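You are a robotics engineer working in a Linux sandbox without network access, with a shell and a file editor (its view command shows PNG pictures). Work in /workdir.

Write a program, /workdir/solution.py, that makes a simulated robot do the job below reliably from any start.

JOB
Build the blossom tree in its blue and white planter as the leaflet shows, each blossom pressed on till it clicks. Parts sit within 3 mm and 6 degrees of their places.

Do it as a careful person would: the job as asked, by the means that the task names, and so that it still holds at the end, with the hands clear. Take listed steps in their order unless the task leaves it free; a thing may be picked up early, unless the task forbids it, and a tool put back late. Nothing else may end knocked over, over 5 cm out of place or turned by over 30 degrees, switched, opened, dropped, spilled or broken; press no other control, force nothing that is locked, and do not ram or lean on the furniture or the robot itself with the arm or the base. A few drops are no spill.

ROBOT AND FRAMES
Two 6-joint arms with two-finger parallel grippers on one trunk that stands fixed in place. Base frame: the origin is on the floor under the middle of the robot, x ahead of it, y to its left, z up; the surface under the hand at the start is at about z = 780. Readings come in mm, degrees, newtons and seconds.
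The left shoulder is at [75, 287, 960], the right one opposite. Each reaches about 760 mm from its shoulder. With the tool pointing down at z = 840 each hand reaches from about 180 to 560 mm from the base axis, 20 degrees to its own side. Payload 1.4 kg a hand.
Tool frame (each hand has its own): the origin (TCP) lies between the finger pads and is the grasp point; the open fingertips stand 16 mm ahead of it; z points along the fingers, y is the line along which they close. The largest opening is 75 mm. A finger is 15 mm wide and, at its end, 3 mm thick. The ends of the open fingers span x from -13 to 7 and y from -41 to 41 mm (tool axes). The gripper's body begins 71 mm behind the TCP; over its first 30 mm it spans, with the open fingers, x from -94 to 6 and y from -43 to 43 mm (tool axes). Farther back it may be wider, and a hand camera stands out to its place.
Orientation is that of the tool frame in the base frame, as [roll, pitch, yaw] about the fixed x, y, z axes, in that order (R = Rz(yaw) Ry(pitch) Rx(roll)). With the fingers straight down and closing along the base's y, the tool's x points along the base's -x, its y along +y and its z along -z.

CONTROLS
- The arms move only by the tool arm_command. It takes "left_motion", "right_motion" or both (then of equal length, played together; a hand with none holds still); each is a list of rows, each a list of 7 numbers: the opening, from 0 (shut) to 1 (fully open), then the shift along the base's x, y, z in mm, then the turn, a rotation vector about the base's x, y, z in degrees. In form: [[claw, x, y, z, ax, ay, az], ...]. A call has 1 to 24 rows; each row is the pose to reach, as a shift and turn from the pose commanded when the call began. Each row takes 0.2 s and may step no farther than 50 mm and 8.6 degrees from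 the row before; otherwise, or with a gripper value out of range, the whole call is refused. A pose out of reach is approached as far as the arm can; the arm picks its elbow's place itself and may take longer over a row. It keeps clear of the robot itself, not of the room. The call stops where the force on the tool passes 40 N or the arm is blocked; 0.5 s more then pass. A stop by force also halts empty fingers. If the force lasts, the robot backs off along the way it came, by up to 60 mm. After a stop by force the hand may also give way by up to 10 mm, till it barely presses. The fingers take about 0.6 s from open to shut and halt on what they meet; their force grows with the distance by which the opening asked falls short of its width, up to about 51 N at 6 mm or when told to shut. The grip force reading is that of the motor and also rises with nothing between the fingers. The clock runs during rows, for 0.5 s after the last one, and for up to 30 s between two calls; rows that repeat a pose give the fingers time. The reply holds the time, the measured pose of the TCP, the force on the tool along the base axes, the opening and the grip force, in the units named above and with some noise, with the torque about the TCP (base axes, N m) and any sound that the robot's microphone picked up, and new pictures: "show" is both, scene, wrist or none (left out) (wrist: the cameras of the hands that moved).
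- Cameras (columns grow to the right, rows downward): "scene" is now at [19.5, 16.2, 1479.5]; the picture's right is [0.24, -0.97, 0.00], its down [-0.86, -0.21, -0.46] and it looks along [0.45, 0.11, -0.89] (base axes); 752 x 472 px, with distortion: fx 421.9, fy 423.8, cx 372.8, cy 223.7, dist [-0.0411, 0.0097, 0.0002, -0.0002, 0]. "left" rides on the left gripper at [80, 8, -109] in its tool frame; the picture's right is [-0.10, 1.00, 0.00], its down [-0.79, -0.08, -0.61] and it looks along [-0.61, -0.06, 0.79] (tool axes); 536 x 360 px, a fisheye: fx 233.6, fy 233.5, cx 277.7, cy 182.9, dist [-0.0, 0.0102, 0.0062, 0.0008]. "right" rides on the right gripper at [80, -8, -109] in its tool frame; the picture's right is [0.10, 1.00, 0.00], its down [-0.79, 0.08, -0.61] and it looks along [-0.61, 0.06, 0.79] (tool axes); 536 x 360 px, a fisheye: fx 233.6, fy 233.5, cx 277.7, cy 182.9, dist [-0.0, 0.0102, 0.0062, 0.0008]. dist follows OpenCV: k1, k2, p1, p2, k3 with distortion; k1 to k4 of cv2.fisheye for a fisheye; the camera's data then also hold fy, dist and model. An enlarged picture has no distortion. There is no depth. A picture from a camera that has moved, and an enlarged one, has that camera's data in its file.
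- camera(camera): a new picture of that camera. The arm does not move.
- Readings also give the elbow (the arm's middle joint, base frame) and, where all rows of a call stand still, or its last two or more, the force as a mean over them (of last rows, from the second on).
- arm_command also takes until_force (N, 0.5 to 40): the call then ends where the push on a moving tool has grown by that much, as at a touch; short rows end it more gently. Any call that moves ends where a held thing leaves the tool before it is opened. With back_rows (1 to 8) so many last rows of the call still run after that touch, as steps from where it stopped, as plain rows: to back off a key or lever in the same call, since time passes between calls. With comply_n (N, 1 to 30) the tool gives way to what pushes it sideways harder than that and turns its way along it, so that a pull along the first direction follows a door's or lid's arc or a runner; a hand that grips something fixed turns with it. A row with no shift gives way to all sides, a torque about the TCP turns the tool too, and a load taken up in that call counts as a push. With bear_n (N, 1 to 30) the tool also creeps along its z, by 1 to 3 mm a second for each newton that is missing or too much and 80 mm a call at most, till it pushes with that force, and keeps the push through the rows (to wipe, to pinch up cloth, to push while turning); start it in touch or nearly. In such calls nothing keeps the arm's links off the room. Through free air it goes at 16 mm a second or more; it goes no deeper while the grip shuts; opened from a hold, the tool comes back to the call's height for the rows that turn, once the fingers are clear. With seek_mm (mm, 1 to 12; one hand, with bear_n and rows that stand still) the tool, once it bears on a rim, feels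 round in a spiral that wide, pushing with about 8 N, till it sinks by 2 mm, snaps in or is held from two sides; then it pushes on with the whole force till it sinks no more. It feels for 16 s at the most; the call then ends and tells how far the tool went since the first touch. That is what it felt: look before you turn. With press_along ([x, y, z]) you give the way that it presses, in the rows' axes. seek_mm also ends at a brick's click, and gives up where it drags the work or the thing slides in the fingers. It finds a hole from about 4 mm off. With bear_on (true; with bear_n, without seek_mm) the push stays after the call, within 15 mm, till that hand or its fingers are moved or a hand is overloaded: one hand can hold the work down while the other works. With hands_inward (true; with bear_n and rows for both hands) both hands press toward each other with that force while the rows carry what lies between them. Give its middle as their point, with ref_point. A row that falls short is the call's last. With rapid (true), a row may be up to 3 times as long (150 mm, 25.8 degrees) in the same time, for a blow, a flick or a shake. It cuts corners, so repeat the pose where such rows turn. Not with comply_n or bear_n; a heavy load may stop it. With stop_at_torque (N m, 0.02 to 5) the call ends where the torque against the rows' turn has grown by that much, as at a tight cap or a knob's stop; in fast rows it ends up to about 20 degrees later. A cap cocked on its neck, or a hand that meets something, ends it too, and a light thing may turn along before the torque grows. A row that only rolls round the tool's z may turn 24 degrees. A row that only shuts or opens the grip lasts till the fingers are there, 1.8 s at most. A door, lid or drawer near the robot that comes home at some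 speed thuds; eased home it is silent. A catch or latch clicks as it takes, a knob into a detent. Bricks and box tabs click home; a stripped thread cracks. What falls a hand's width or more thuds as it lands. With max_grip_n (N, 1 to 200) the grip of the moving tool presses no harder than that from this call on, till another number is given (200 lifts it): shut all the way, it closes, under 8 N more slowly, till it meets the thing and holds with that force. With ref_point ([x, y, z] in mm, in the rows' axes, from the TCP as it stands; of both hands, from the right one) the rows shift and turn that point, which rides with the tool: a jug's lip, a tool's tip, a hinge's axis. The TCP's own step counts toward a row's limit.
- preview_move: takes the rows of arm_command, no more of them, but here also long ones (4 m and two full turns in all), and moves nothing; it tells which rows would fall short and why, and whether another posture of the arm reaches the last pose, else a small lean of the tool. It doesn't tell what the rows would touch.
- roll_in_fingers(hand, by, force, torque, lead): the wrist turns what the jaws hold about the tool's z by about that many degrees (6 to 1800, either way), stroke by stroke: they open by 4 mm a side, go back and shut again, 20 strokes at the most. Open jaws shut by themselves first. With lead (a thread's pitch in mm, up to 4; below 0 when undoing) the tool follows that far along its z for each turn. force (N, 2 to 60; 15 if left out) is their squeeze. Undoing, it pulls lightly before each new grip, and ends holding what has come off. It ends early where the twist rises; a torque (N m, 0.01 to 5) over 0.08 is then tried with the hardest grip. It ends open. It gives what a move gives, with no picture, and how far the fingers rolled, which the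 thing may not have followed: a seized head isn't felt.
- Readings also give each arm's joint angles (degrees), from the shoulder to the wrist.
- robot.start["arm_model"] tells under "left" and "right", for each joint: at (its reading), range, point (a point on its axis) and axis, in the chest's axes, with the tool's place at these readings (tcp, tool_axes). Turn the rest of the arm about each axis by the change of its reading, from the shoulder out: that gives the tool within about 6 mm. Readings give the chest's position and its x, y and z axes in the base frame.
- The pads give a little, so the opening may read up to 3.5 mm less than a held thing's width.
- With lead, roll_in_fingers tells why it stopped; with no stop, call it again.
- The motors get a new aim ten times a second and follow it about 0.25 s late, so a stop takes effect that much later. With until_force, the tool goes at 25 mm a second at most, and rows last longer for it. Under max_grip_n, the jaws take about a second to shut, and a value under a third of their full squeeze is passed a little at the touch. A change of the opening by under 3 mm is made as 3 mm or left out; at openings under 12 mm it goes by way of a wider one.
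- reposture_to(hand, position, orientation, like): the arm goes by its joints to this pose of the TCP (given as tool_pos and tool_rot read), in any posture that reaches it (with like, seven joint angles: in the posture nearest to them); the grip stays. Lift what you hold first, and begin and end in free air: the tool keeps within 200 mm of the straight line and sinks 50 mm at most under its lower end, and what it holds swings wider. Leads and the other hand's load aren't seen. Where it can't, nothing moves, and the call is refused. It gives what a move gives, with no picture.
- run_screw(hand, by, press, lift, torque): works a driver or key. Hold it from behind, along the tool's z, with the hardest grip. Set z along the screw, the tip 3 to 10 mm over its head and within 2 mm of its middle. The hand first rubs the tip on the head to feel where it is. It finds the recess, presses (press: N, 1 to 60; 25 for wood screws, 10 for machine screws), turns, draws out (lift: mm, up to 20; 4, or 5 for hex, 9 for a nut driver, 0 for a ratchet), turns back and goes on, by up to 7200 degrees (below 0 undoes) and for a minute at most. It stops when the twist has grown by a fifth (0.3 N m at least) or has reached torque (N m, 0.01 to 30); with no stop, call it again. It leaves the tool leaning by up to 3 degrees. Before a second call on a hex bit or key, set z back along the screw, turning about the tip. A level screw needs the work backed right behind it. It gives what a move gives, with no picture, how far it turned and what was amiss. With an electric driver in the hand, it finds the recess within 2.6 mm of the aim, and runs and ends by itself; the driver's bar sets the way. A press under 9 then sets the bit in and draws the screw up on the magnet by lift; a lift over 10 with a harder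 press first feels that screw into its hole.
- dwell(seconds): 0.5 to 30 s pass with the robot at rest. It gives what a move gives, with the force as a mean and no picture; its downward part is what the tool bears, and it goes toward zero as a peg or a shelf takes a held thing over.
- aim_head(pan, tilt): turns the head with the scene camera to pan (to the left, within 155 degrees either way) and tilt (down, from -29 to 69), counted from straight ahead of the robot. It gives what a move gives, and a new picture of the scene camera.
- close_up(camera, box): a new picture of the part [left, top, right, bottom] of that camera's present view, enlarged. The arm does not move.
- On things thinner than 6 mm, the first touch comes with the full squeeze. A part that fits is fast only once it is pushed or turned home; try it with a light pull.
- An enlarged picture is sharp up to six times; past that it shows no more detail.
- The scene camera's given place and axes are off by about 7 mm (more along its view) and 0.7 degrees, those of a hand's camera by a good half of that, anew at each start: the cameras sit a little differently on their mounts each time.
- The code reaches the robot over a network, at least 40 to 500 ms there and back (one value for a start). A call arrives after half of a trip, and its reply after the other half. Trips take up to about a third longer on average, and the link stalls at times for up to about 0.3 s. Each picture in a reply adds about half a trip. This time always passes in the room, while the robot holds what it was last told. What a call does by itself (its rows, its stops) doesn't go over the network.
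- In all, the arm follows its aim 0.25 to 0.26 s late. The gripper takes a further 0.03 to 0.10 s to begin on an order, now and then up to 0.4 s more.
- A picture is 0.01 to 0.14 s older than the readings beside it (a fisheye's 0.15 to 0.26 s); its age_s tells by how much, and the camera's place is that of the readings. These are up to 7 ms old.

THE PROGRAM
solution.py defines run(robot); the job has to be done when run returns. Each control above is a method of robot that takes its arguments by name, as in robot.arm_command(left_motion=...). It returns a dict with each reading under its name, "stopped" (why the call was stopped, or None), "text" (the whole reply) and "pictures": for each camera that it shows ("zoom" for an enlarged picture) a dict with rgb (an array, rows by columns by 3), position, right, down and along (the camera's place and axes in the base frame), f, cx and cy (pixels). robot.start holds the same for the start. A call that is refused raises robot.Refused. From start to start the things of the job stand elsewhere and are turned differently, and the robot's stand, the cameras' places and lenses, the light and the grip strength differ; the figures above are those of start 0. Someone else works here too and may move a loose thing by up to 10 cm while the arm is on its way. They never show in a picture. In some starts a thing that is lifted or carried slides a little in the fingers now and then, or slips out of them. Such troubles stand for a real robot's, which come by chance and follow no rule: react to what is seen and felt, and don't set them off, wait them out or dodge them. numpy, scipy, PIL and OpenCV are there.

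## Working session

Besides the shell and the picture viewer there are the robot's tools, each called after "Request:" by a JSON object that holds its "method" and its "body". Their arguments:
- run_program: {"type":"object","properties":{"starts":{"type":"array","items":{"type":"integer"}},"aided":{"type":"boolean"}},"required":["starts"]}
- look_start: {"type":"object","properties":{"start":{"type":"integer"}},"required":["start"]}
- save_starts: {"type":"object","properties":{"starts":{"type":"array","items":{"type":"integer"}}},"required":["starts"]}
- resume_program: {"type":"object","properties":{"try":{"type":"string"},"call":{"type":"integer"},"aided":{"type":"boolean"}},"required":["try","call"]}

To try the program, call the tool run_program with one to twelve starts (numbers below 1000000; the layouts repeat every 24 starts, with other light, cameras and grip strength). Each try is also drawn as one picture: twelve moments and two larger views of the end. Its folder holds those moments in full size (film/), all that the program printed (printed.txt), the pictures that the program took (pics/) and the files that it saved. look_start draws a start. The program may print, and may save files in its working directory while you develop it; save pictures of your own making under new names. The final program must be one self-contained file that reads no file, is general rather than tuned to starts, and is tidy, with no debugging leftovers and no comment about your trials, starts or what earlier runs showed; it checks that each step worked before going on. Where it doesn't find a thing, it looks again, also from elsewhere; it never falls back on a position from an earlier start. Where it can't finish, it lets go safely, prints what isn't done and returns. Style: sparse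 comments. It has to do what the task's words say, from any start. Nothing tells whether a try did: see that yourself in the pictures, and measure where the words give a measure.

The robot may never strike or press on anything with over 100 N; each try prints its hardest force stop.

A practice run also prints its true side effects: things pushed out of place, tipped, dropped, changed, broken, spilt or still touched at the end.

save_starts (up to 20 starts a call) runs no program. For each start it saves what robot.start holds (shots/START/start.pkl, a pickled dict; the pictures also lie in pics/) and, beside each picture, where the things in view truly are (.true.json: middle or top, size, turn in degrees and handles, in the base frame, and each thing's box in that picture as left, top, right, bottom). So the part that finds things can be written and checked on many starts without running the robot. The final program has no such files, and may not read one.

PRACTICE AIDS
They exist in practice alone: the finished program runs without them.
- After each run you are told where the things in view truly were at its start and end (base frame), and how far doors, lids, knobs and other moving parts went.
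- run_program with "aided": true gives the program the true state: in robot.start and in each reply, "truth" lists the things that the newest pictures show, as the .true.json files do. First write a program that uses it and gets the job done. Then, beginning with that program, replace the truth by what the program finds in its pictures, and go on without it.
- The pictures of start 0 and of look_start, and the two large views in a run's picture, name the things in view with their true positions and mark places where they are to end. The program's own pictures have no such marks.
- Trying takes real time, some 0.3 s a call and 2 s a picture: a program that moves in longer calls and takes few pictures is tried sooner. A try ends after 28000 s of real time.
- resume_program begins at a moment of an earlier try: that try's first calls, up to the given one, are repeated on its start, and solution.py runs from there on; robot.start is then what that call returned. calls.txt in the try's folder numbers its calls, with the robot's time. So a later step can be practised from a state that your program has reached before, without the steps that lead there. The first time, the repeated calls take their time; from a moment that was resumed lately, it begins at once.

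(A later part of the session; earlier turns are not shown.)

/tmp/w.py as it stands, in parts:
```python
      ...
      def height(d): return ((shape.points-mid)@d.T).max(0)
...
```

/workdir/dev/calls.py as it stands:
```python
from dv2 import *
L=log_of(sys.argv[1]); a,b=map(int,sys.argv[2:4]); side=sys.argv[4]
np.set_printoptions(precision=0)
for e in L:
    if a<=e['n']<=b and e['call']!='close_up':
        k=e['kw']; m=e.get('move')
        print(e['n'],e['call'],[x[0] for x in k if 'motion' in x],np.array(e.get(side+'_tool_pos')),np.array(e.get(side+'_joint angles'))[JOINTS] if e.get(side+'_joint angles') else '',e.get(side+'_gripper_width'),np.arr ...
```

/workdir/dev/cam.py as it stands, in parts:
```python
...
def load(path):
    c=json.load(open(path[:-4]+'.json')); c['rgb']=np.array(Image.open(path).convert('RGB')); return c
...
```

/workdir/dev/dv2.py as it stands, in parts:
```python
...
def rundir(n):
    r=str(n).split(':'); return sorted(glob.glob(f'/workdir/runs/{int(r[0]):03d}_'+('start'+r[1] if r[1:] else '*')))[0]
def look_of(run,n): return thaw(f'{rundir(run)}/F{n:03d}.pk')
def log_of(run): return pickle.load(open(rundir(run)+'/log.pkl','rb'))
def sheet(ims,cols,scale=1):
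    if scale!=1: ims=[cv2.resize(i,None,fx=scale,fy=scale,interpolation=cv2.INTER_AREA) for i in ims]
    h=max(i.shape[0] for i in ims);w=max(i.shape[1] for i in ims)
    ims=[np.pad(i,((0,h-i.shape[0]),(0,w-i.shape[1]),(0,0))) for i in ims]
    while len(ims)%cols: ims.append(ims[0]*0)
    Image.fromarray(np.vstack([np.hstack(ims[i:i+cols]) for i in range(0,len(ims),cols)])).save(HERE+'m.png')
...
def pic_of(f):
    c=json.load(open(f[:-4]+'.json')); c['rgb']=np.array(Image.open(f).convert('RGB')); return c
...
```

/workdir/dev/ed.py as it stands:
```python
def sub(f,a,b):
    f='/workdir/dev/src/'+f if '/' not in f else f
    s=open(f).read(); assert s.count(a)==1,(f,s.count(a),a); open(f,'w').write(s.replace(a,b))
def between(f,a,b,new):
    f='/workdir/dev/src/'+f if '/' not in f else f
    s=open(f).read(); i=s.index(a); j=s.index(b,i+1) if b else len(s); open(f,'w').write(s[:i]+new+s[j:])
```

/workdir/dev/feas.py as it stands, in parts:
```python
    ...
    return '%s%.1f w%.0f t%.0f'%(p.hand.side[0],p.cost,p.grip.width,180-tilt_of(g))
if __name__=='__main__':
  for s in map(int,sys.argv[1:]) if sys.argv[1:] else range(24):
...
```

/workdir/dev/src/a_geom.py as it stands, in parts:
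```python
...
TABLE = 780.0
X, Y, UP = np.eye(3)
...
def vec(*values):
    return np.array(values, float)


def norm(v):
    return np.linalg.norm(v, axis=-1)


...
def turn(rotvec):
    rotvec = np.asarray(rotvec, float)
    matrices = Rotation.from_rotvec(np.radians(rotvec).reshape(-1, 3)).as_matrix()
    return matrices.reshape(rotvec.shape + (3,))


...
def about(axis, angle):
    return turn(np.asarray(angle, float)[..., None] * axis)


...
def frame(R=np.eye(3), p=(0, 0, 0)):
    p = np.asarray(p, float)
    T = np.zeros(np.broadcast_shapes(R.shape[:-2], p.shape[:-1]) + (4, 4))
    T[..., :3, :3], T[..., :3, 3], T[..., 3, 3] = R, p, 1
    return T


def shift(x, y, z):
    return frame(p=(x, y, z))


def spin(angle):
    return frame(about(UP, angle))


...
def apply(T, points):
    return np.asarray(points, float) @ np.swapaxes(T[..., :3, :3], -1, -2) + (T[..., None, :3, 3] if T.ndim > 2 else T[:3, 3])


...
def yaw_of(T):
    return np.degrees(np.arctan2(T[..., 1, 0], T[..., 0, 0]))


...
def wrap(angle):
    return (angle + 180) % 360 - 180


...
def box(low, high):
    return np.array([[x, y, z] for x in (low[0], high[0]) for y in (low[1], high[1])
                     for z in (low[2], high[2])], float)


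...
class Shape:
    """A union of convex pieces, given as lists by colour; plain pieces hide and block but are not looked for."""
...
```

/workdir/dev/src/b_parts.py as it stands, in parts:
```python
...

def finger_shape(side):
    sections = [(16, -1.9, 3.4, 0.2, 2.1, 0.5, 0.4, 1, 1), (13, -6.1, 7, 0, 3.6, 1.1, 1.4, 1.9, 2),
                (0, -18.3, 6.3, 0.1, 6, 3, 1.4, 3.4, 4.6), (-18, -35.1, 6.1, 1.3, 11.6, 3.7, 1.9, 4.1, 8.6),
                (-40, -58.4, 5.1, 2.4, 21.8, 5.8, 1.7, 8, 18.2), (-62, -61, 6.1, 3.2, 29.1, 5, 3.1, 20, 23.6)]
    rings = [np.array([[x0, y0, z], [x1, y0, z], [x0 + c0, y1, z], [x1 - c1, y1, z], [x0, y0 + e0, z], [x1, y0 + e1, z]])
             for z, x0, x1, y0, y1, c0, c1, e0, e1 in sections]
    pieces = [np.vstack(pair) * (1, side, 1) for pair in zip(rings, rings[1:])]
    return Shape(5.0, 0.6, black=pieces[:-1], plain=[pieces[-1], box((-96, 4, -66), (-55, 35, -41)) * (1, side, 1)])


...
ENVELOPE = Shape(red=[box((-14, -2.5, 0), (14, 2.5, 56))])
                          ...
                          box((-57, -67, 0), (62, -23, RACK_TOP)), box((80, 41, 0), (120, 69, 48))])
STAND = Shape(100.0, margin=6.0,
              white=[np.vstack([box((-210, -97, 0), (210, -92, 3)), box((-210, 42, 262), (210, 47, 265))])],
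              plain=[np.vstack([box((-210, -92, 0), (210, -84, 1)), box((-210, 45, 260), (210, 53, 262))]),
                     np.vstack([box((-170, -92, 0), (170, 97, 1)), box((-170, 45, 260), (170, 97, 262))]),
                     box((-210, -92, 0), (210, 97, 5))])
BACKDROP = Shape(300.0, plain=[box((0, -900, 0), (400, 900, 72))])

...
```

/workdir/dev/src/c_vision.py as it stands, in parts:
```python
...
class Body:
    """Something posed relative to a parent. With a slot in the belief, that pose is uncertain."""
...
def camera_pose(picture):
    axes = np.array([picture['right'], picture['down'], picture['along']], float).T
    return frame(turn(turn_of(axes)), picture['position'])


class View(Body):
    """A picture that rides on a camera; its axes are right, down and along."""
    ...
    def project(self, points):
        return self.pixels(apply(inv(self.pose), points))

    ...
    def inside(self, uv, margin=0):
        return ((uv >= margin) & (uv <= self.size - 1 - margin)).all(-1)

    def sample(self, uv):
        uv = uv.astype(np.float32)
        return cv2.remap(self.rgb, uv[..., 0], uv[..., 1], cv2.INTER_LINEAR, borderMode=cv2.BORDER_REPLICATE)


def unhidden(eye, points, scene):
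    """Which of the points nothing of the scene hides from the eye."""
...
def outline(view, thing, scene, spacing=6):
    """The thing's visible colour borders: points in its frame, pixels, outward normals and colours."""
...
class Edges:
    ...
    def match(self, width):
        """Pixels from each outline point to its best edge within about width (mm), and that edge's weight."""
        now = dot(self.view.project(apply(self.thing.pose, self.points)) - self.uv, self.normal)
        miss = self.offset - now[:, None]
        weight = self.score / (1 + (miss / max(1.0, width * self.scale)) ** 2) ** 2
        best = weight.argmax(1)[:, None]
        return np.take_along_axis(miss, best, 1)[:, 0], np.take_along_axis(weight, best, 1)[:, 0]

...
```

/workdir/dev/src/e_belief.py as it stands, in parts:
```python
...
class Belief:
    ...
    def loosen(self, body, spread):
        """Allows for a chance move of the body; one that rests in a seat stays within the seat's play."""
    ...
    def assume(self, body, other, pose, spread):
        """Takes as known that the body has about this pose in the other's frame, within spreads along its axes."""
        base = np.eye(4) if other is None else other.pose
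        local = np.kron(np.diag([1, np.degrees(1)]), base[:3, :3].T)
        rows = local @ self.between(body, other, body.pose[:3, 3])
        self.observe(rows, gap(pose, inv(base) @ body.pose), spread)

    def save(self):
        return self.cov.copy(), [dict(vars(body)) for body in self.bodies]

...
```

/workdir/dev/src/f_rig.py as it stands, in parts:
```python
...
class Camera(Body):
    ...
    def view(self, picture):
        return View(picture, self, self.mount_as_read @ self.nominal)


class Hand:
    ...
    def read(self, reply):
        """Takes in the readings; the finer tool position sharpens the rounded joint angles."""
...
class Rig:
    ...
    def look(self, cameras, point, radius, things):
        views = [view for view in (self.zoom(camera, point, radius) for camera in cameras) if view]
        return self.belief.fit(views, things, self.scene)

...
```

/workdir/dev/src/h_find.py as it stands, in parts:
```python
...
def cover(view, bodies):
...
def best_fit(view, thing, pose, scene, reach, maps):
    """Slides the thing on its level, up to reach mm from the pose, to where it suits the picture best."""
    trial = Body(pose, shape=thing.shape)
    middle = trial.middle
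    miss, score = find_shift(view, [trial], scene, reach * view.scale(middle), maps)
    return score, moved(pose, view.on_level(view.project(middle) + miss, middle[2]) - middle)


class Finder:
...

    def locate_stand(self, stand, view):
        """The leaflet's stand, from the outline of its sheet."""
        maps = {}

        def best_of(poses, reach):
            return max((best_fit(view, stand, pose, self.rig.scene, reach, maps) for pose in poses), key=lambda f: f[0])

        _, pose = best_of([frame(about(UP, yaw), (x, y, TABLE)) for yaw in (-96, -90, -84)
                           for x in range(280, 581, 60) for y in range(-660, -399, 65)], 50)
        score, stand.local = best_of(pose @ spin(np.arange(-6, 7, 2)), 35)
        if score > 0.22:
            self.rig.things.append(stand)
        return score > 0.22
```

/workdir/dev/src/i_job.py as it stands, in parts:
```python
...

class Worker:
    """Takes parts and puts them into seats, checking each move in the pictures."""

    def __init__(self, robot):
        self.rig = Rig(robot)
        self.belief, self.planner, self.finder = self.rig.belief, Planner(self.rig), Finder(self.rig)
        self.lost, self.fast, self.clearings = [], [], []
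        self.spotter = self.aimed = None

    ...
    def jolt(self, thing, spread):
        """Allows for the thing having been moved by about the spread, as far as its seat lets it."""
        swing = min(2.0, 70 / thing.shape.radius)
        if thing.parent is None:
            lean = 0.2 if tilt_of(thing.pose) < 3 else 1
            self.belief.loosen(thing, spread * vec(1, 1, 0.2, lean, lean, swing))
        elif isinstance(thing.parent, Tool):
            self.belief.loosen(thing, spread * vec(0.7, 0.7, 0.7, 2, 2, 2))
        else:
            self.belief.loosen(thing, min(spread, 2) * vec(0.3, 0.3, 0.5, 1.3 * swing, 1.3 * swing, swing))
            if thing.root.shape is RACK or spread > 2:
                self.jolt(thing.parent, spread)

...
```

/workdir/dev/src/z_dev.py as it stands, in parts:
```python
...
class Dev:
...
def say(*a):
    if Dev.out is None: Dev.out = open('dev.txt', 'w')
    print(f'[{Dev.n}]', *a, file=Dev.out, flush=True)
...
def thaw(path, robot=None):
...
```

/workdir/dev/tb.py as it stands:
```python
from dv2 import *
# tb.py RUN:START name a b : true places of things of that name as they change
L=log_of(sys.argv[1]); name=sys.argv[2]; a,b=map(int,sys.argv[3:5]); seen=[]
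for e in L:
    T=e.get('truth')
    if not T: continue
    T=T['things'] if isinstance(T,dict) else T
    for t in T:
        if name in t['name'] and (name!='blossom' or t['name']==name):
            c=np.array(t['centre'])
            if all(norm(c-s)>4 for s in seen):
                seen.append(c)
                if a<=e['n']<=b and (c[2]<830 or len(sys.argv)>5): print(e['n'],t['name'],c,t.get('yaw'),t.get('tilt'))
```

```bash
cd /workdir/dev; cat > q12.py <<'E'
from dv2 import *
import re
def series(run,step=1,name='envelope'):
    out=[]
    L={e['n']:e for e in log_of(run)}
    for l in open(rundir(run)+'/dev.txt'):
        m=re.match(r'\[(\d+)\] look(\d+) .*'+name,l)
        if m: out.append((int(m[1]),int(m[2])))
    res=[]
    for n,k in out[::step]:
        b,views,things,scene=thaw(f'{rundir(run)}/F{k:03d}.pk',robot=object())
        e=next((t for t in things if t.name==name),None)
        if e is None or not isinstance(e.parent,Tool): continue
        y=e.local[1,:3]; i=np.abs(y).argmax(); y=y*np.sign(y[i])
        T=L[n].get('truth') or []; T=T['things'] if isinstance(T,dict) else T; d={t['name']:t for t in T}
        p=next((t for t in scene if t.name=='planter'),None)
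        res.append('%d:ax%d(%.1f,%.1f)'%(n,i,*np.degrees(np.delete(y,i)))+(' e%.0f'%((yaw_of(e.pose)-d['lucky envelope']['yaw']+90)%180-90) if 'lucky envelope' in d else '')+(' p%.0f'%wrap(yaw_of(p.pose)-d['planter']['yaw']) if 'planter' in d else ''))
        if len(res)>13: break
    print(run,' | '.join(res))
for a in sys.argv[1:]:
    r,s=a.rsplit(':',1); series(r,int(s))
E
python3 q12.py 37:25:4 37:24:2 37:26:2 37:27:2 37:29:2 37:32:2 37:39:2 37:46:2 35:44:6
```

```text
37:25 132:ax0(0.2,0.6) e0 p0 | 149:ax0(2.2,0.3) e-2 p-0 | 163:ax0(4.8,0.2) e-5 p-1 | 173:ax0(6.2,0.4) e-7 p-0 | 182:ax0(8.8,0.2) e-9 p-0 | 197:ax0(10.3,0.3) e-11 p-1 | 209:ax0(12.1,0.3) e-13 p-1 | 221:ax0(10.1,0.2) e-11 p-1 | 234:ax0(10.4,0.2) e-11 p-1 | 253:ax0(8.6,0.2) e-9 p-1 | 266:ax0(11.7,0.1) e-12 p-1 | 280:ax0(14.3,0.2) e-15 p-1 | 295:ax0(13.4,0.1) e-14 p-1 | 307:ax0(13.4,0.0) e-14 p-1
37:24 121:ax0(0.0,0.1) e0 p1 | 128:ax0(0.6,-0.2) e0 p1 | 136:ax0(0.0,-0.0) e1 p1 | 139:ax0(0.3,0.1) e1 p1 | 142:ax0(0.5,0.1) e1 p1
37:26 120:ax0(0.1,-0.4) e-0 p-0 | 126:ax0(0.2,-0.1) e0 p-0 | 134:ax0(-0.4,-0.1) e-0 p0 | 138:ax0(-0.2,-0.0) e-0 p0 | 146:ax0(-0.0,-0.0) e0 p-0
37:27 145:ax0(0.1,-0.0) e-1 p-0 | 152:ax0(0.3,-0.2) e-0 p-0 | 160:ax0(-1.2,0.2) e0 p-1 | 169:ax0(-1.2,0.3) e1 p-1 | 176:ax0(-1.1,0.1) e0 p-1
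37:29 163:ax1(0.3,1.0) e-0 p-0 | 174:ax1(0.4,0.0) e-0 p-0 | 183:ax1(0.3,-0.0) e1 p-0 | 191:ax1(-0.1,0.2) e-0 p-0 | 199:ax1(-0.0,0.1) e-0 p-0
37:32 129:ax0(0.1,0.2) e0 p0 | 137:ax0(0.6,-0.0) e-0 p0 | 143:ax0(-0.2,0.2) e0 p0
37:39 113:ax1(0.5,-0.4) e0 p0 | 122:ax1(-0.4,-1.3) e-0 p0 | 131:ax1(-0.7,-0.9) e-1 p0 | 140:ax1(-0.5,-0.7) e-1 p0
37:46 131:ax0(-0.4,-0.1) e-0 p-0 | 140:ax0(-0.5,0.6) e-0 p-0 | 146:ax0(-0.8,0.8) e0 p0
35:44 155:ax0(1.2,0.4) e2 p2 | 159:ax0(1.2,0.8) e1 p3 | 164:ax0(1.0,0.8) e2 p3 | 173:ax0(0.6,0.8) e2 p3 | 179:ax0(0.3,0.8) e3 p3 | 184:ax0(0.7,0.6) e2 p3 | 188:ax0(0.5,0.7) e2 p3 | 194:ax0(0.5,0.6) e2 p3 | 204:ax0(0.8,0.7) e2 p3 | 211:ax0(0.6,0.5) e2 p3 | 217:ax0(0.7,0.7) e2 p3 | 226:ax0(0.8,0.6) e2 p3 | 232:ax0(0.8,0.7) e2 p3 | 238:ax0(0.7,0.7) e2 p3
```

```bash
cd /workdir/dev; python3 - <<'E'
from ed import *
sub('i_job.py','''            self.belief.loosen(thing, spread * vec(0.7, 0.7, 0.7, 2, 2, 2))
''','''            self.belief.loosen(thing, spread * vec(0.7, 0.7, 0.7, 2, 2, 2))
            if thing.shape is ENVELOPE:
                self.belief.assume(thing, thing.parent, flat_in_jaws(thing.local), [99, 99, 99, 0.4, 99, 0.4])
''')
sub('i_job.py','''class Worker:''','''def flat_in_jaws(local):
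    """The nearest pose in the tool's frame at which two faces of a block lie flat on the pads."""
    normal = local[:3, np.abs(local[1, :3]).argmax()]
    return frame(turn(np.degrees(np.cross(normal, Y)) * np.sign(normal[1])) @ local[:3, :3], local[:3, 3])


class Worker:''')
E
grep -n "^def turn\b" -A6 src/a_geom.py; grep -E "leaflet" ../runs/037_start34/dev.txt | grep FOUND; grep -E "^\[(4[3-6][0-9])\]" ../runs/037_start34/dev.txt | grep -v look | cut -c1-140; python3 tb.py 37:34 leaflet 0 800 1; python3 calls.py 37:34 446 454 right;  grep -E "^\[(15(0[0-9])|149[0-9])\]" ../runs/037_start25/dev.txt | grep -v look | cut -c1-140; python3 calls.py 37:25 1500 1506 right; python3 tb.py 37:25 leaflet 0 1800 1
```

```text
37:def turn(rotvec):
38-    rotvec = np.asarray(rotvec, float)
39-    matrices = Rotation.from_rotvec(np.radians(rotvec).reshape(-1, 3)).as_matrix()
40-    return matrices.reshape(rotvec.shape + (3,))
41-
42-
43-def turn_of(R):
[7] FOUND leaflet leafl(12,-139,-0|0,0/0)
[434] left [ 0.26  0.04  0.87  0.79 -0.1  -0.32]
[434] CHECKPOINT 434
[434] PINCH left 3.6 39 [-0.85 -0.49 -0.21] [-0.5   0.87  0.  ]
[443] grasp err [-1.25 -0.24  0.32]
[444] HEARD heard: snap
[444] squeezed 12 34.2 [ 0.8 -0.6  0.1]
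[448] left [  8.39 -32.1   34.06] 0.5783489334741156
[448] CHECKPOINT 448
[448] PLAN blossom right 0.1 31 [-3.11  4.28 23.05] [ 0.22 -0.31 -0.92] goal
[451] STOP stopped in row 11 (right hand): the force on the tool passed its limit at 40 N (the readings are from after the stop); the comman
[451] TROUBLE the right arm stopped: stopped in row 11 (right hand): the force on the tool passed its limit at 40 N (the readings are from a
[453] CHECKPOINT 453
[453] PLAN blossom right 0.2 31 [-5.03 -1.64 23.05] [ 0.36  0.12 -0.92] goal
[460] grasp err [-1.35 -0.84 -3.1 ]
[461] grasp err [-0.34  0.2   0.79]
[462] width 31.0 31
[464] lifted 25.7 -1.7 31.0 burden 0.1
[469] head insight 0.2
1 blossom tree leaflet [ 399. -515.  913.] -86.0 0
275 blossom tree leaflet [ 435. -425.  913.] -102.0 0
489 blossom tree leaflet [ 436. -404.  913.] -102.0 0
503 blossom tree leaflet [ 418. -505.  913.] -104.0 0
607 blossom tree leaflet [ 385. -492.  913.] -126.0 0
446 arm_command ['l'] [ 358. -409. 1124.] [-20. -20. 100.  50.  90.   0.] 45.0 [-0. -0. -0.] goal [ -4.  17. 138. -47.  30.  78.] 
449 arm_command ['l'] [ 357. -409. 1124.] [-20. -20. 100.  50.  90.   0.] 45.0 [ 0. -0. -1.] goal  
450 arm_command ['l'] [ 357. -409. 1124.] [-20. -20. 100.  50.  90.   0.] 45.0 [-0.  1. -2.] goal [-20. -20. 100.  50.  90.   0.] 
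451 arm_command ['r'] [ 439. -320.  962.] [ -3.   5. 106.  38.  88.  -4.] 48.1 [-1.  1.  2.] goal  
452 arm_command ['r'] [ 439. -320.  962.] [ -4.   5. 106.  38.  88.  -4.] 48.1 [-1.  1. -0.] goal  
453 reposture_to [] [ 439. -320.  962.] [ -4.   5. 106.  38.  88.  -4.] 48.1 [-2.  0.  1.] goal  
454 arm_command ['r'] [300. 103. 976.] [ 56.  32.  65.  62.  70. -45.] 48.1 [-3. -4. -2.] goal  
[1496] grasp err [-0.16  0.57  0.15]
[1497] HEARD heard: snap
[1497] squeezed 12 27.7 [-1.7  1.8 -0.4]
[1501] left [-25.91 -20.08  47.83] 0.9585243735729437
[1501] CHECKPOINT 1501
[1501] PLAN blossom right 0.0 31 [-5.03  1.64 23.05] [ 0.36 -0.12 -0.92] goal
[1504] STOP stopped in row 11 (right hand): the force on the tool passed its limit at 40 N (the readings are from after the stop); the comma
[1504] TROUBLE the right arm stopped: stopped in row 11 (right hand): the force on the tool passed its limit at 40 N (the readings are from 
[1506] CHECKPOINT 1506
[1506] PLAN blossom right 0.1 31 [-5.03  1.64 23.05] [ 0.36 -0.12 -0.92] goal
1502 arm_command ['l'] [ 358. -408. 1122.] [-20. -20. 100.  50.  90.   0.] 40.7 [-0.  1.  0.] goal  
1503 arm_command ['l'] [ 358. -408. 1122.] [-20. -20. 100.  50.  90.   0.] 40.7 [ 1.  0. -0.] goal [-20. -20. 100.  50.  90.   0.] 
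1504 arm_command ['r'] [ 474. -329.  977.] [-4.  9. 99. 37. 88. -7.] 46.4 [4. 0. 2.] goal  
1505 arm_command ['r'] [ 471. -330.  979.] [-4.  9. 99. 37. 89. -7.] 46.4 [ 3. -0.  1.] goal  
1506 reposture_to [] [ 471. -329.  978.] [ -4.   9. 100.  37.  89.  -7.] 46.4 [-0. -0. -0.] goal  
4 blossom tree leaflet [ 456. -560.  913.] -89.0 0
1302 blossom tree leaflet [ 458. -566.  913.] -89.0 0
1358 blossom tree leaflet [ 447. -550.  913.] -98.0 0
1504 blossom tree leaflet [ 454. -547.  913.] -99.0 0
1634 blossom tree leaflet [ 460. -548.  913.] -101.0 0
```

```bash
cd /workdir/dev; for d in ../runs/037_* ../runs/035_*; do echo "$(basename $d) $(grep -m1 'FOUND leaflet' $d/dev.txt)"; done; python3 tb.py 37:25 leaflet 0 10 1; ls ../runs/037_start34/pics | head -12
```

```text
037_start24 [7] FOUND leaflet leafl(-2,-2,-0|0,0/0)
037_start25 [7] FOUND leaflet leafl(4,-98,-0|1,0/0)
037_start26 [7] FOUND leaflet leafl(14,-4,-0|0,0/0)
037_start27 [7] FOUND leaflet leafl(10,-9,-0|0,0/0)
037_start29 [7] FOUND leaflet leafl(0,2,-0|2,0/0)
037_start32 [7] FOUND leaflet leafl(0,12,-0|0,0/0)
037_start34 [7] FOUND leaflet leafl(12,-139,-0|0,0/0)
037_start38 [8] FOUND leaflet leafl(-2,-7,-0|-3,0/0)
037_start39 [7] FOUND leaflet leafl(-1,-1,-0|2,0/0)
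037_start43 [7] FOUND leaflet leafl(10,4,-0|1,0/0)
037_start45 [7] FOUND leaflet leafl(4,3,-0|0,0/0)
037_start46 [7] FOUND leaflet leafl(3,-1,-0|0,0/0)
035_start28 [7] FOUND leaflet leafl(9,6,-0|1,0/0)
035_start30 [7] FOUND leaflet leafl(6,-3,-0|-1,0/0)
035_start31 [7] FOUND leaflet leafl(13,12,-0|0,0/0)
035_start33 [7] FOUND leaflet leafl(-4,-2,-0|-1,0/0)
035_start35 [7] FOUND leaflet leafl(13,2,-0|-1,0/0)
035_start36 [7] FOUND leaflet leafl(-1,2,-0|-1,0/0)
035_start37 [7] FOUND leaflet leafl(-3,5,-0|0,0/0)
035_start40 [7] FOUND leaflet leafl(8,1,-0|-2,0/0)
035_start41 [7] FOUND leaflet leafl(-15,4,-0|0,0/0)
035_start42 [7] FOUND leaflet leafl(4,-4,-0|0,0/0)
035_start44 [7] FOUND leaflet leafl(16,8,-0|0,0/0)
035_start47 [7] FOUND leaflet leafl(6,10,-0|1,0/0)
4 blossom tree leaflet [ 456. -560.  913.] -89.0 0
000_left.json
000_left.png
000_right.json
000_right.png
000_scene.json
000_scene.png
004_zoom.json
004_zoom.png
008_zoom.json
008_zoom.png
009_scene.json
009_scene.png
```

```bash
cd /workdir/dev; cat > q13.py <<'E'
from dv2 import *
ims=[]
for r in sys.argv[1:]:
    d=rundir(r); c=sorted(glob.glob(d+'/C*.pk'))[1]; job,_=thaw(c,robot=object())
    f=sorted(glob.glob(d+'/pics/*_scene.png'))[1]; p=pic_of(f); v=View(p,Body(camera_pose(p)),camera_pose(p))
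    im=np.ascontiguousarray(p['rgb']); 
    _,uv,_,_=outline(v,job.stand,[])
    for u in uv: cv2.circle(im,tuple(u.round().astype(int)),1,(255,0,255),-1)
    ims.append(im[:,250:])
sheet(ims,3)
E
python3 q13.py 37:25 37:34 37:24
```

```text
(no output)
```

View /workdir/dev/m.png

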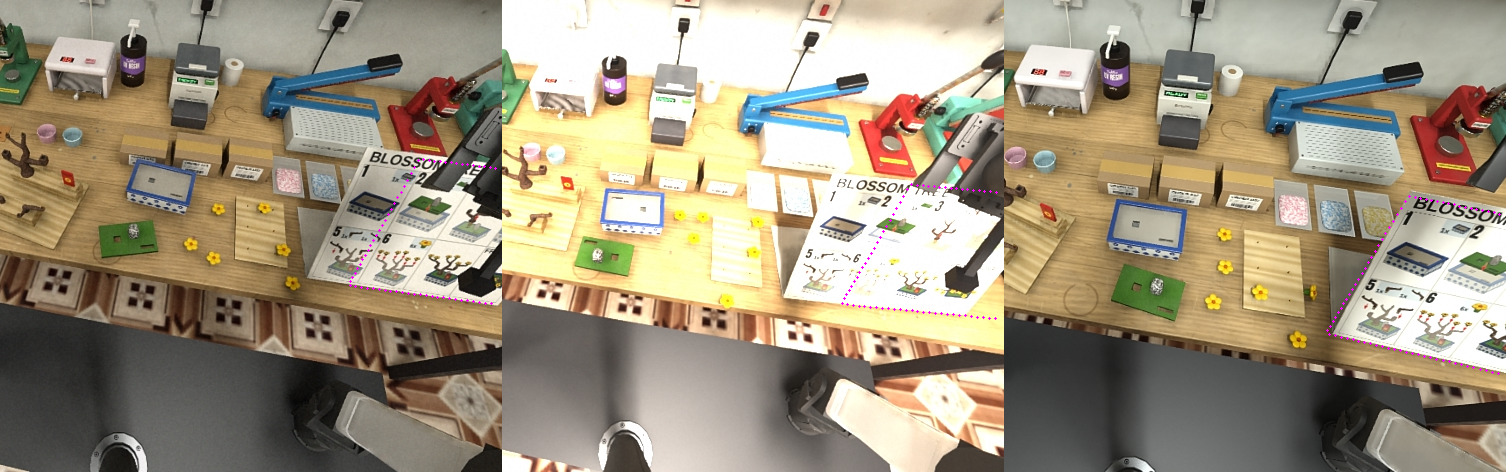

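```bash
cd /workdir/dev; cat > q14.py <<'E'
from dv2 import *
ims=[]
def sheet_point(u,w): return np.stack([u,-97+139*w/297,265*w/297],-1)
for r in sys.argv[1:]:
    d=rundir(r); c=sorted(glob.glob(d+'/C*.pk'))[1]; job,_=thaw(c,robot=object())
    f=sorted(glob.glob(d+'/pics/*_scene.png'))[1]; p=pic_of(f); v=View(p,Body(camera_pose(p)),camera_pose(p))
    w,u=np.mgrid[310:-10:-.5,-230:130:.5]
    im=v.sample(v.project(apply(job.stand.pose,sheet_point(u,w)))).astype(np.uint8).copy()
    for x in range(-200,130,50): cv2.line(im,((x+230)*2,0),((x+230)*2,640),(255,0,255),1); cv2.putText(im,str(x),((x+230)*2,635),0,.45,(255,0,0))
    for y in range(0,301,50): cv2.line(im,(0,(310-y)*2),(720,(310-y)*2),(255,0,255),1); cv2.putText(im,str(y),(0,(310-y)*2),0,.45,(255,0,0))
    ims.append(im)
sheet(ims,2)
E
python3 q14.py 37:39 37:45
```

```text
(no output)
```

View /workdir/dev/m.png

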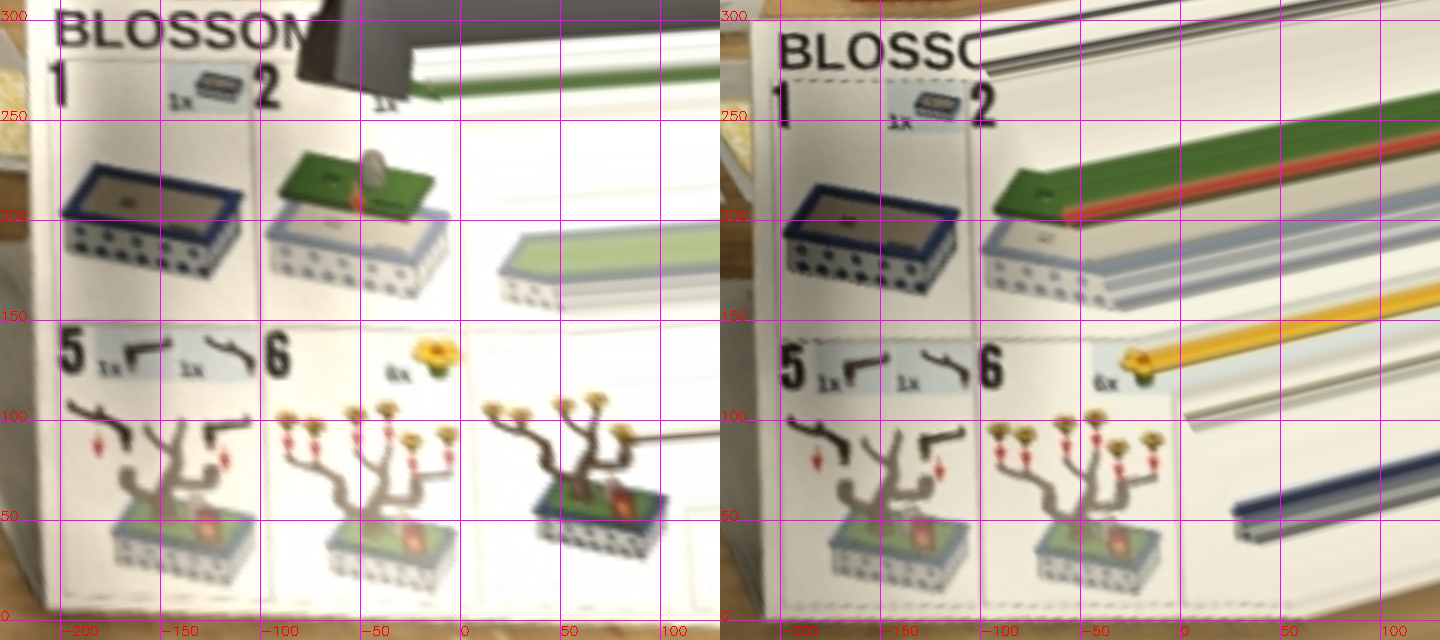

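```bash
cd /workdir/dev; python3 - <<'E'
from ed import *
sub('b_parts.py','''def finger_shape(side):''','''def printed(*corners):
    """A patch on the leaflet, by its corners' distances from the middle line and from the lower edge."""
    return np.array([(u, y - 97 + 0.468 * w, 0.892 * w) for u, w in corners for y in (-1, 0)])


def finger_shape(side):''')
sub('b_parts.py','''STAND = Shape(100.0, margin=6.0,
''','''STAND = Shape(100.0, margin=6.0,
              blue=[printed((-199, 198), (-183, 222), (-109, 209), (-126, 183))],
              green=[printed((-92, 208), (-77, 229), (-14, 217), (-26, 196))],
''')
E
cat > q15.py <<'E'
from dv2 import *
out=[]
for d in sorted(glob.glob('/workdir/runs/03[1-57]_*')):
    try:
        f=sorted(glob.glob(d+'/pics/*_scene.png'))[1]; L=pickle.load(open(d+'/log.pkl','rb'))
    except Exception: continue
    t=next((t for e in L[:60] for t in (e.get('truth') or []) if 'leaflet' in t['name']),None)
    if not t: continue
    job,_=thaw(sorted(glob.glob(d+'/C*.pk'))[0],robot=object())
    p=pic_of(f); v=View(p,Body(camera_pose(p)),camera_pose(p)); job.rig.things=[]
    st=Body(shape=STAND); maps={}; t0=time.time()
    exec(open('q15b.py').read())
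    out.append('%s(%.0f,%.0f|%.0f) %s'%(d[-10:].replace('start',''),*(st.middle-t['centre'])[:2],wrap(yaw_of(st.pose)-t['yaw']),info))
print(' ; '.join(out))
E
cat > q15b.py <<'E'
fits=[best_fit(v, st, frame(about(UP, yaw), (x, y, TABLE)), job.rig.scene, 50, maps) for yaw in (-96, -90, -84) for x in range(280, 581, 60) for y in range(-660, -399, 65)]
sc,pose=max(fits,key=lambda f:f[0]); rival=max(f[0] for f in fits if norm((f[1]-pose)[:2,3])>50)
job.finder.locate_stand(st,v); info='%.2f/%.2f'%(sc,rival)
E
sed -n '/^class Shape/,/def hits/p' src/a_geom.py | head -40; python3 q15.py
```

```text
class Shape:
    """A union of convex pieces, given as lists by colour; plain pieces hide and block but are not looked for."""

    def __init__(self, grain=5.0, accuracy=0.2, margin=0.0, **pieces):
        self.accuracy, self.margin = accuracy, margin
        self.colours = np.array([colour for colour, group in pieces.items() for _ in group])
        pieces = [piece for group in pieces.values() for piece in group]
        self.points = np.vstack(pieces)
        self.first = np.cumsum([0] + [len(p) for p in pieces])
        self.low, self.high = self.points.min(0), self.points.max(0)
        self.middle, self.radius = (self.low + self.high) / 2, norm(self.high - self.low) / 2
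        self.centres = np.array([(p.min(0) + p.max(0)) / 2 for p in pieces])
        self.radii = np.array([norm(p - c).max() for p, c in zip(pieces, self.centres)])
        hulls = [ConvexHull(p) for p in pieces]
        faces = [np.unique(hull.equations.round(5), axis=0) for hull in hulls]
        most = max(map(len, faces))
        self.planes = np.array([f[np.arange(most) % len(f)] for f in faces])
        skin = [self.points]
        for hull, radius in zip(hulls, self.radii):
            n = int(2 * radius / grain) + 1
            mix = np.array([(i, j, n - i - j) for i in range(n + 1) for j in range(n + 1 - i)]) / n
            skin.append((mix @ hull.points[hull.simplices]).reshape(-1, 3))
        skin = np.vstack(skin)
        skin = skin[np.argsort(-norm(skin - self.middle))]
        self.skin = skin[np.unique(np.floor(skin / grain), axis=0, return_index=True)[1]]

    def hits(self, origin, directions):Traceback (most recent call last):
  File "/workdir/dev/q15.py", line 9, in <module>
    job,_=thaw(sorted(glob.glob(d+'/C*.pk'))[0],robot=object())
               ~~~~~~~~~~~~~~~~~~~~~~~~~~~~~^^^
IndexError: list index out of range
```

```bash
cd /workdir/dev; sed -i 's/    if not t: continue/    if not t or not glob.glob(d+"\/C*.pk"): continue/' q15.py; timeout 570 python3 q15.py
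```

```text
032_0(2,-1|2) 0.37/0.35 ; 32_10(1,12|0) 0.32/0.19 ; 32_15(-17,2|0) 0.42/0.24 ; 32_19(3,-3|1) 0.31/0.25 ; 032_5(-2,5|0) 0.35/0.26 ; 33_10(3,12|0) 0.31/0.20 ; 33_12(3,14|1) 0.43/0.27 ; 33_14(-11,17|-1) 0.42/0.28 ; 33_22(-9,8|0) 0.33/0.31 ; 033_3(11,-10|0) 0.38/0.15 ; 033_5(-2,5|0) 0.35/0.26 ; 34_10(3,12|0) 0.30/0.19 ; 34_12(3,14|1) 0.42/0.27 ; 34_14(-11,17|-1) 0.41/0.28 ; 34_21(0,5|2) 0.40/0.24 ; 034_4(-5,2|1) 0.37/0.26 ; 034_8(-9,-7|0) 0.39/0.28 ; 35_28(7,12|1) 0.34/0.33 ; 35_30(5,-1|-1) 0.35/0.26 ; 35_31(12,14|0) 0.44/0.28 ; 35_33(-3,3|1) 0.49/0.36 ; 35_35(12,7|1) 0.37/0.24 ; 35_36(-2,4|-1) 0.39/0.31 ; 35_37(-3,5|0) 0.41/0.24 ; 35_40(10,6|0) 0.38/0.23 ; 35_41(-14,3|0) 0.42/0.22 ; 35_42(6,-7|0) 0.50/0.20 ; 35_44(15,8|0) 0.36/0.26 ; 35_47(3,10|1) 0.41/0.27 ; 37_24(-1,-7|0) 0.26/0.19 ; 37_25(2,-2|1) 0.37/0.24 ; 37_26(14,-4|0) 0.49/0.34 ; 37_27(12,-13|0) 0.29/0.19 ; 37_29(0,2|2) 0.30/0.23 ; 37_32(0,12|0) 0.45/0.30 ; 37_34(3,3|0) 0.23/0.20 ; 37_38(-4,-2|-1) 0.32/0.23 ; 37_39(-1,1|2) 0.31/0.23 ; 37_43(8,5|1) 0.42/0.19 ; 37_45(6,5|2) 0.42/0.24 ; 37_46(1,1|0) 0.33/0.29
```

```bash
cd /workdir/dev; cat > q16.py <<'E'
from dv2 import *
cases=[]
for d in sorted(glob.glob('/workdir/runs/03[1-57]_*')):
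    try:
        f=sorted(glob.glob(d+'/pics/*_scene.png'))[1]; L=pickle.load(open(d+'/log.pkl','rb'))
    except Exception: continue
    t=next((t for e in L[:60] for t in (e.get('truth') or []) if 'leaflet' in t['name']),None)
    if not t or not glob.glob(d+"/C*.pk") or int(d.split('start')[1]) in [c[0] for c in cases]: continue
    job,_=thaw(sorted(glob.glob(d+'/C*.pk'))[0],robot=object())
    p=pic_of(f); v=View(p,Body(camera_pose(p)),camera_pose(p)); job.rig.things=[]
    cases.append((int(d.split('start')[1]),v,job.rig.scene,t))
def on_sheet(u,w): return np.stack([u,0.468*w-97,0.892*w],-1)
if __name__=='__main__':
    # mean rectified darkness
    w,u=np.mgrid[300:-1:-2,-220:20:2]; acc=[]
    for s,v,scene,t in cases:
        st=Body(shape=STAND); f=Finder.__new__(Finder); f.rig=type('R',(),dict(scene=scene,things=[]))(); f.locate_stand(st,v)
        P=apply(st.pose,on_sheet(u,w)); uv=v.project(P); g=v.sample(uv).min(-1)
        ok=v.inside(uv,2)&unhidden(v.pose[:3,3],P.reshape(-1,3),scene).reshape(u.shape)
        top=cv2.dilate(g,np.ones((25,25))); top=cv2.erode(top,np.ones((25,25)))
        acc.append(np.where(ok,g/top,np.nan))
    acc=np.array(acc); np.save('leafacc.npy',acc)
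    m=np.nan_to_num(np.nanmedian(acc,0)); ims=[m]+[np.nan_to_num(a) for a in acc[:9]]
    sheet([np.repeat((np.clip(a,0,1)*255).astype(np.uint8)[...,None],3,2) for a in ims],5,2.2)
E
python3 q16.py 2>&1 | tail -3
```

```text
(no output)
```

View /workdir/dev/m.png

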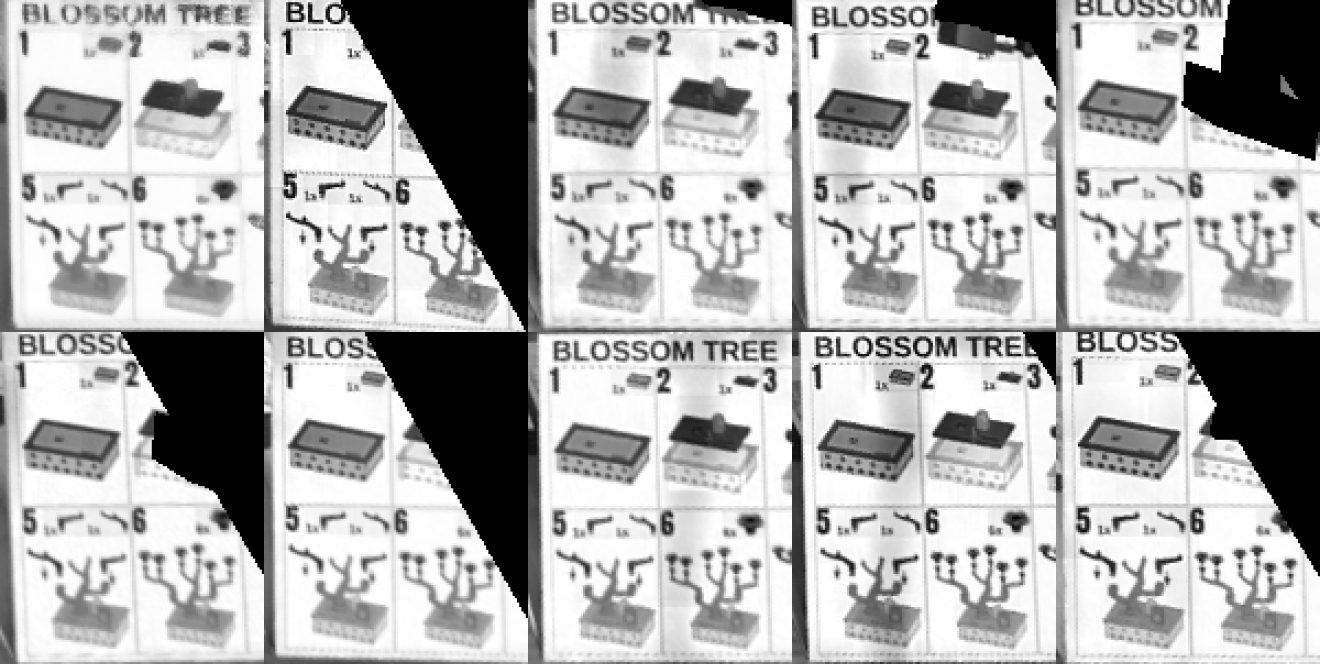

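```bash
cd /workdir/dev; cp old/src_ctx11/b_parts.py src/b_parts.py; python3 - <<'E'
from ed import *
sub('b_parts.py','''BACKDROP = Shape(''','''# The dark patches on the leaflet's left half: from and to along its width, from and to along its height.
PRINT = [(-204, 7, 278, 298), (-204, -193, 247, 270), (-131, -91, 247, 270), (-197, -109, 170, 218), (-91, -20, 195, 226),
         (-202, -188, 116, 141), (-100, -86, 116, 141), (-172, -108, 18, 56), (-72, -10, 18, 56), (-160, -140, 56, 90)]
BACKDROP = Shape(''')
between('h_find.py','''    def locate_stand(self''',None,'''    def locate_stand(self, stand, view):
        """The leaflet's stand, from the print on its sheet."""
        u, w = np.mgrid[-207:0:7, 5:297:7].reshape(2, -1)
        ink = np.any([(a < u) & (u < b) & (c < w) & (w < d) for a, b, c, d in PRINT], 0)
        grey = view.rgb.min(-1) + 5
        dark = cv2.GaussianBlur(1 - grey / cv2.morphologyEx(grey, cv2.MORPH_CLOSE, np.ones((35, 35))), (0, 0), 2)
        free = ~cover(view, [body for hand in self.rig.hands for body in hand.bodies])

        def likeness_at(pose):
            uv = view.project(apply(pose, np.c_[u, 0.468 * w - 97, 0.892 * w])).round().astype(int)
            seen = view.inside(uv)
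            seen[seen] = free[uv[seen, 1], uv[seen, 0]]
            if seen.mean() < 0.3:
                return 0
            a, b = ink[seen] - ink[seen].mean(), dark[uv[seen, 1], uv[seen, 0]]
            return np.mean(a * b) / (a.std() * b.std() + 0.005) * seen.mean() ** 0.25

        pose = max((frame(about(UP, yaw), (x, y, TABLE)) for yaw in range(-102, -77, 6)
                    for x in range(250, 600, 12) for y in range(-700, -370, 12)), key=likeness_at)
        for step in (6, 4, 2, 2):
            pose = max((pose @ shift(x - 150, y, 0) @ spin(yaw / 2) @ shift(150, 0, 0)
                        for x, y, yaw in itertools.product((-step, 0, step), repeat=3)), key=likeness_at)
        stand.local, found = pose, likeness_at(pose) > 0.45
        self.rig.things += [stand] * int(found)
        say('STAND', round(likeness_at(pose), 2))
        return found
''')
E
cat > q17.py <<'E'
from q16 import *
import io
out=[]
for s,v,scene,t in cases:
    st=Body(shape=STAND); f=Finder.__new__(Finder); H=type('H',(),dict(bodies=scene))(); f.rig=type('R',(),dict(hands=[H],things=[]))(); Dev.out=io.StringIO(); t0=time.time(); f.locate_stand(st,v); dt=time.time()-t0
    sc=Dev.out.getvalue().split()[-1]
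    left=lambda T: apply(T,vec(-210,0,0))[:2]
    T=frame(about(UP,t['yaw']),t['centre'])@shift(*-STAND.middle)
    e=left(st.pose)-left(T)
    # rival: blank the true sheet
    v2=View.__new__(View); v2.__dict__.update(v.__dict__); st2=Body(shape=STAND); H.bodies=scene+[Body(st.pose@shift(-200,0,0),shape=Shape(100.,plain=[box((0,-97,0),(70,50,265))]))]
    Dev.out=io.StringIO(); f.locate_stand(st2,v); rv=Dev.out.getvalue().split()[-1]
    out.append('%d(%.0f,%.0f|%.0f) %s/%s'%(s,*e,wrap(yaw_of(st.pose)-t['yaw']),sc,rv if norm(left(st2.pose)-left(st.pose))>40 else '-'))
print(' ; '.join(out),dt)
E
timeout 570 python3 q17.py
```

```text
0(-2,-3|0) 0.59/0.39 ; 10(4,9|-1) 0.63/0.4 ; 15(-16,3|1) 0.56/0.39 ; 19(6,-8|2) 0.63/0.45 ; 5(-3,6|2) 0.63/0.41 ; 12(0,14|2) 0.59/0.38 ; 14(-10,17|-1) 0.54/- ; 22(-10,7|1) 0.65/- ; 3(15,-13|-1) 0.62/0.3 ; 21(-1,2|0) 0.61/0.41 ; 4(-4,-1|0) 0.62/0.41 ; 8(-9,-7|0) 0.64/0.46 ; 28(6,8|2) 0.61/0.33 ; 30(9,-1|0) 0.66/0.45 ; 31(14,13|-1) 0.61/0.41 ; 33(-6,5|1) 0.56/0.41 ; 35(10,5|0) 0.59/- ; 36(-2,6|2) 0.61/0.43 ; 37(-5,6|1) 0.61/0.38 ; 40(13,3|-1) 0.61/0.34 ; 41(-11,0|1) 0.64/0.35 ; 42(7,-7|1) 0.62/0.36 ; 44(13,7|0) 0.63/0.45 ; 47(4,9|-1) 0.53/0.37 ; 24(1,-9|1) 0.66/0.4 ; 25(9,-6|-2) 0.66/0.35 ; 26(17,-7|0) 0.62/0.4 ; 27(15,-14|0) 0.63/0.26 ; 29(-0,-2|2) 0.64/0.37 ; 32(-1,15|0) 0.59/0.45 ; 34(6,1|0) 0.6/0.38 ; 38(0,-4|-1) 0.61/0.45 ; 39(3,-8|0) 0.65/0.42 ; 43(6,4|2) 0.62/0.43 ; 45(2,4|1) 0.61/0.41 ; 46(2,-1|0) 0.64/0.46 1.3155999183654785
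```

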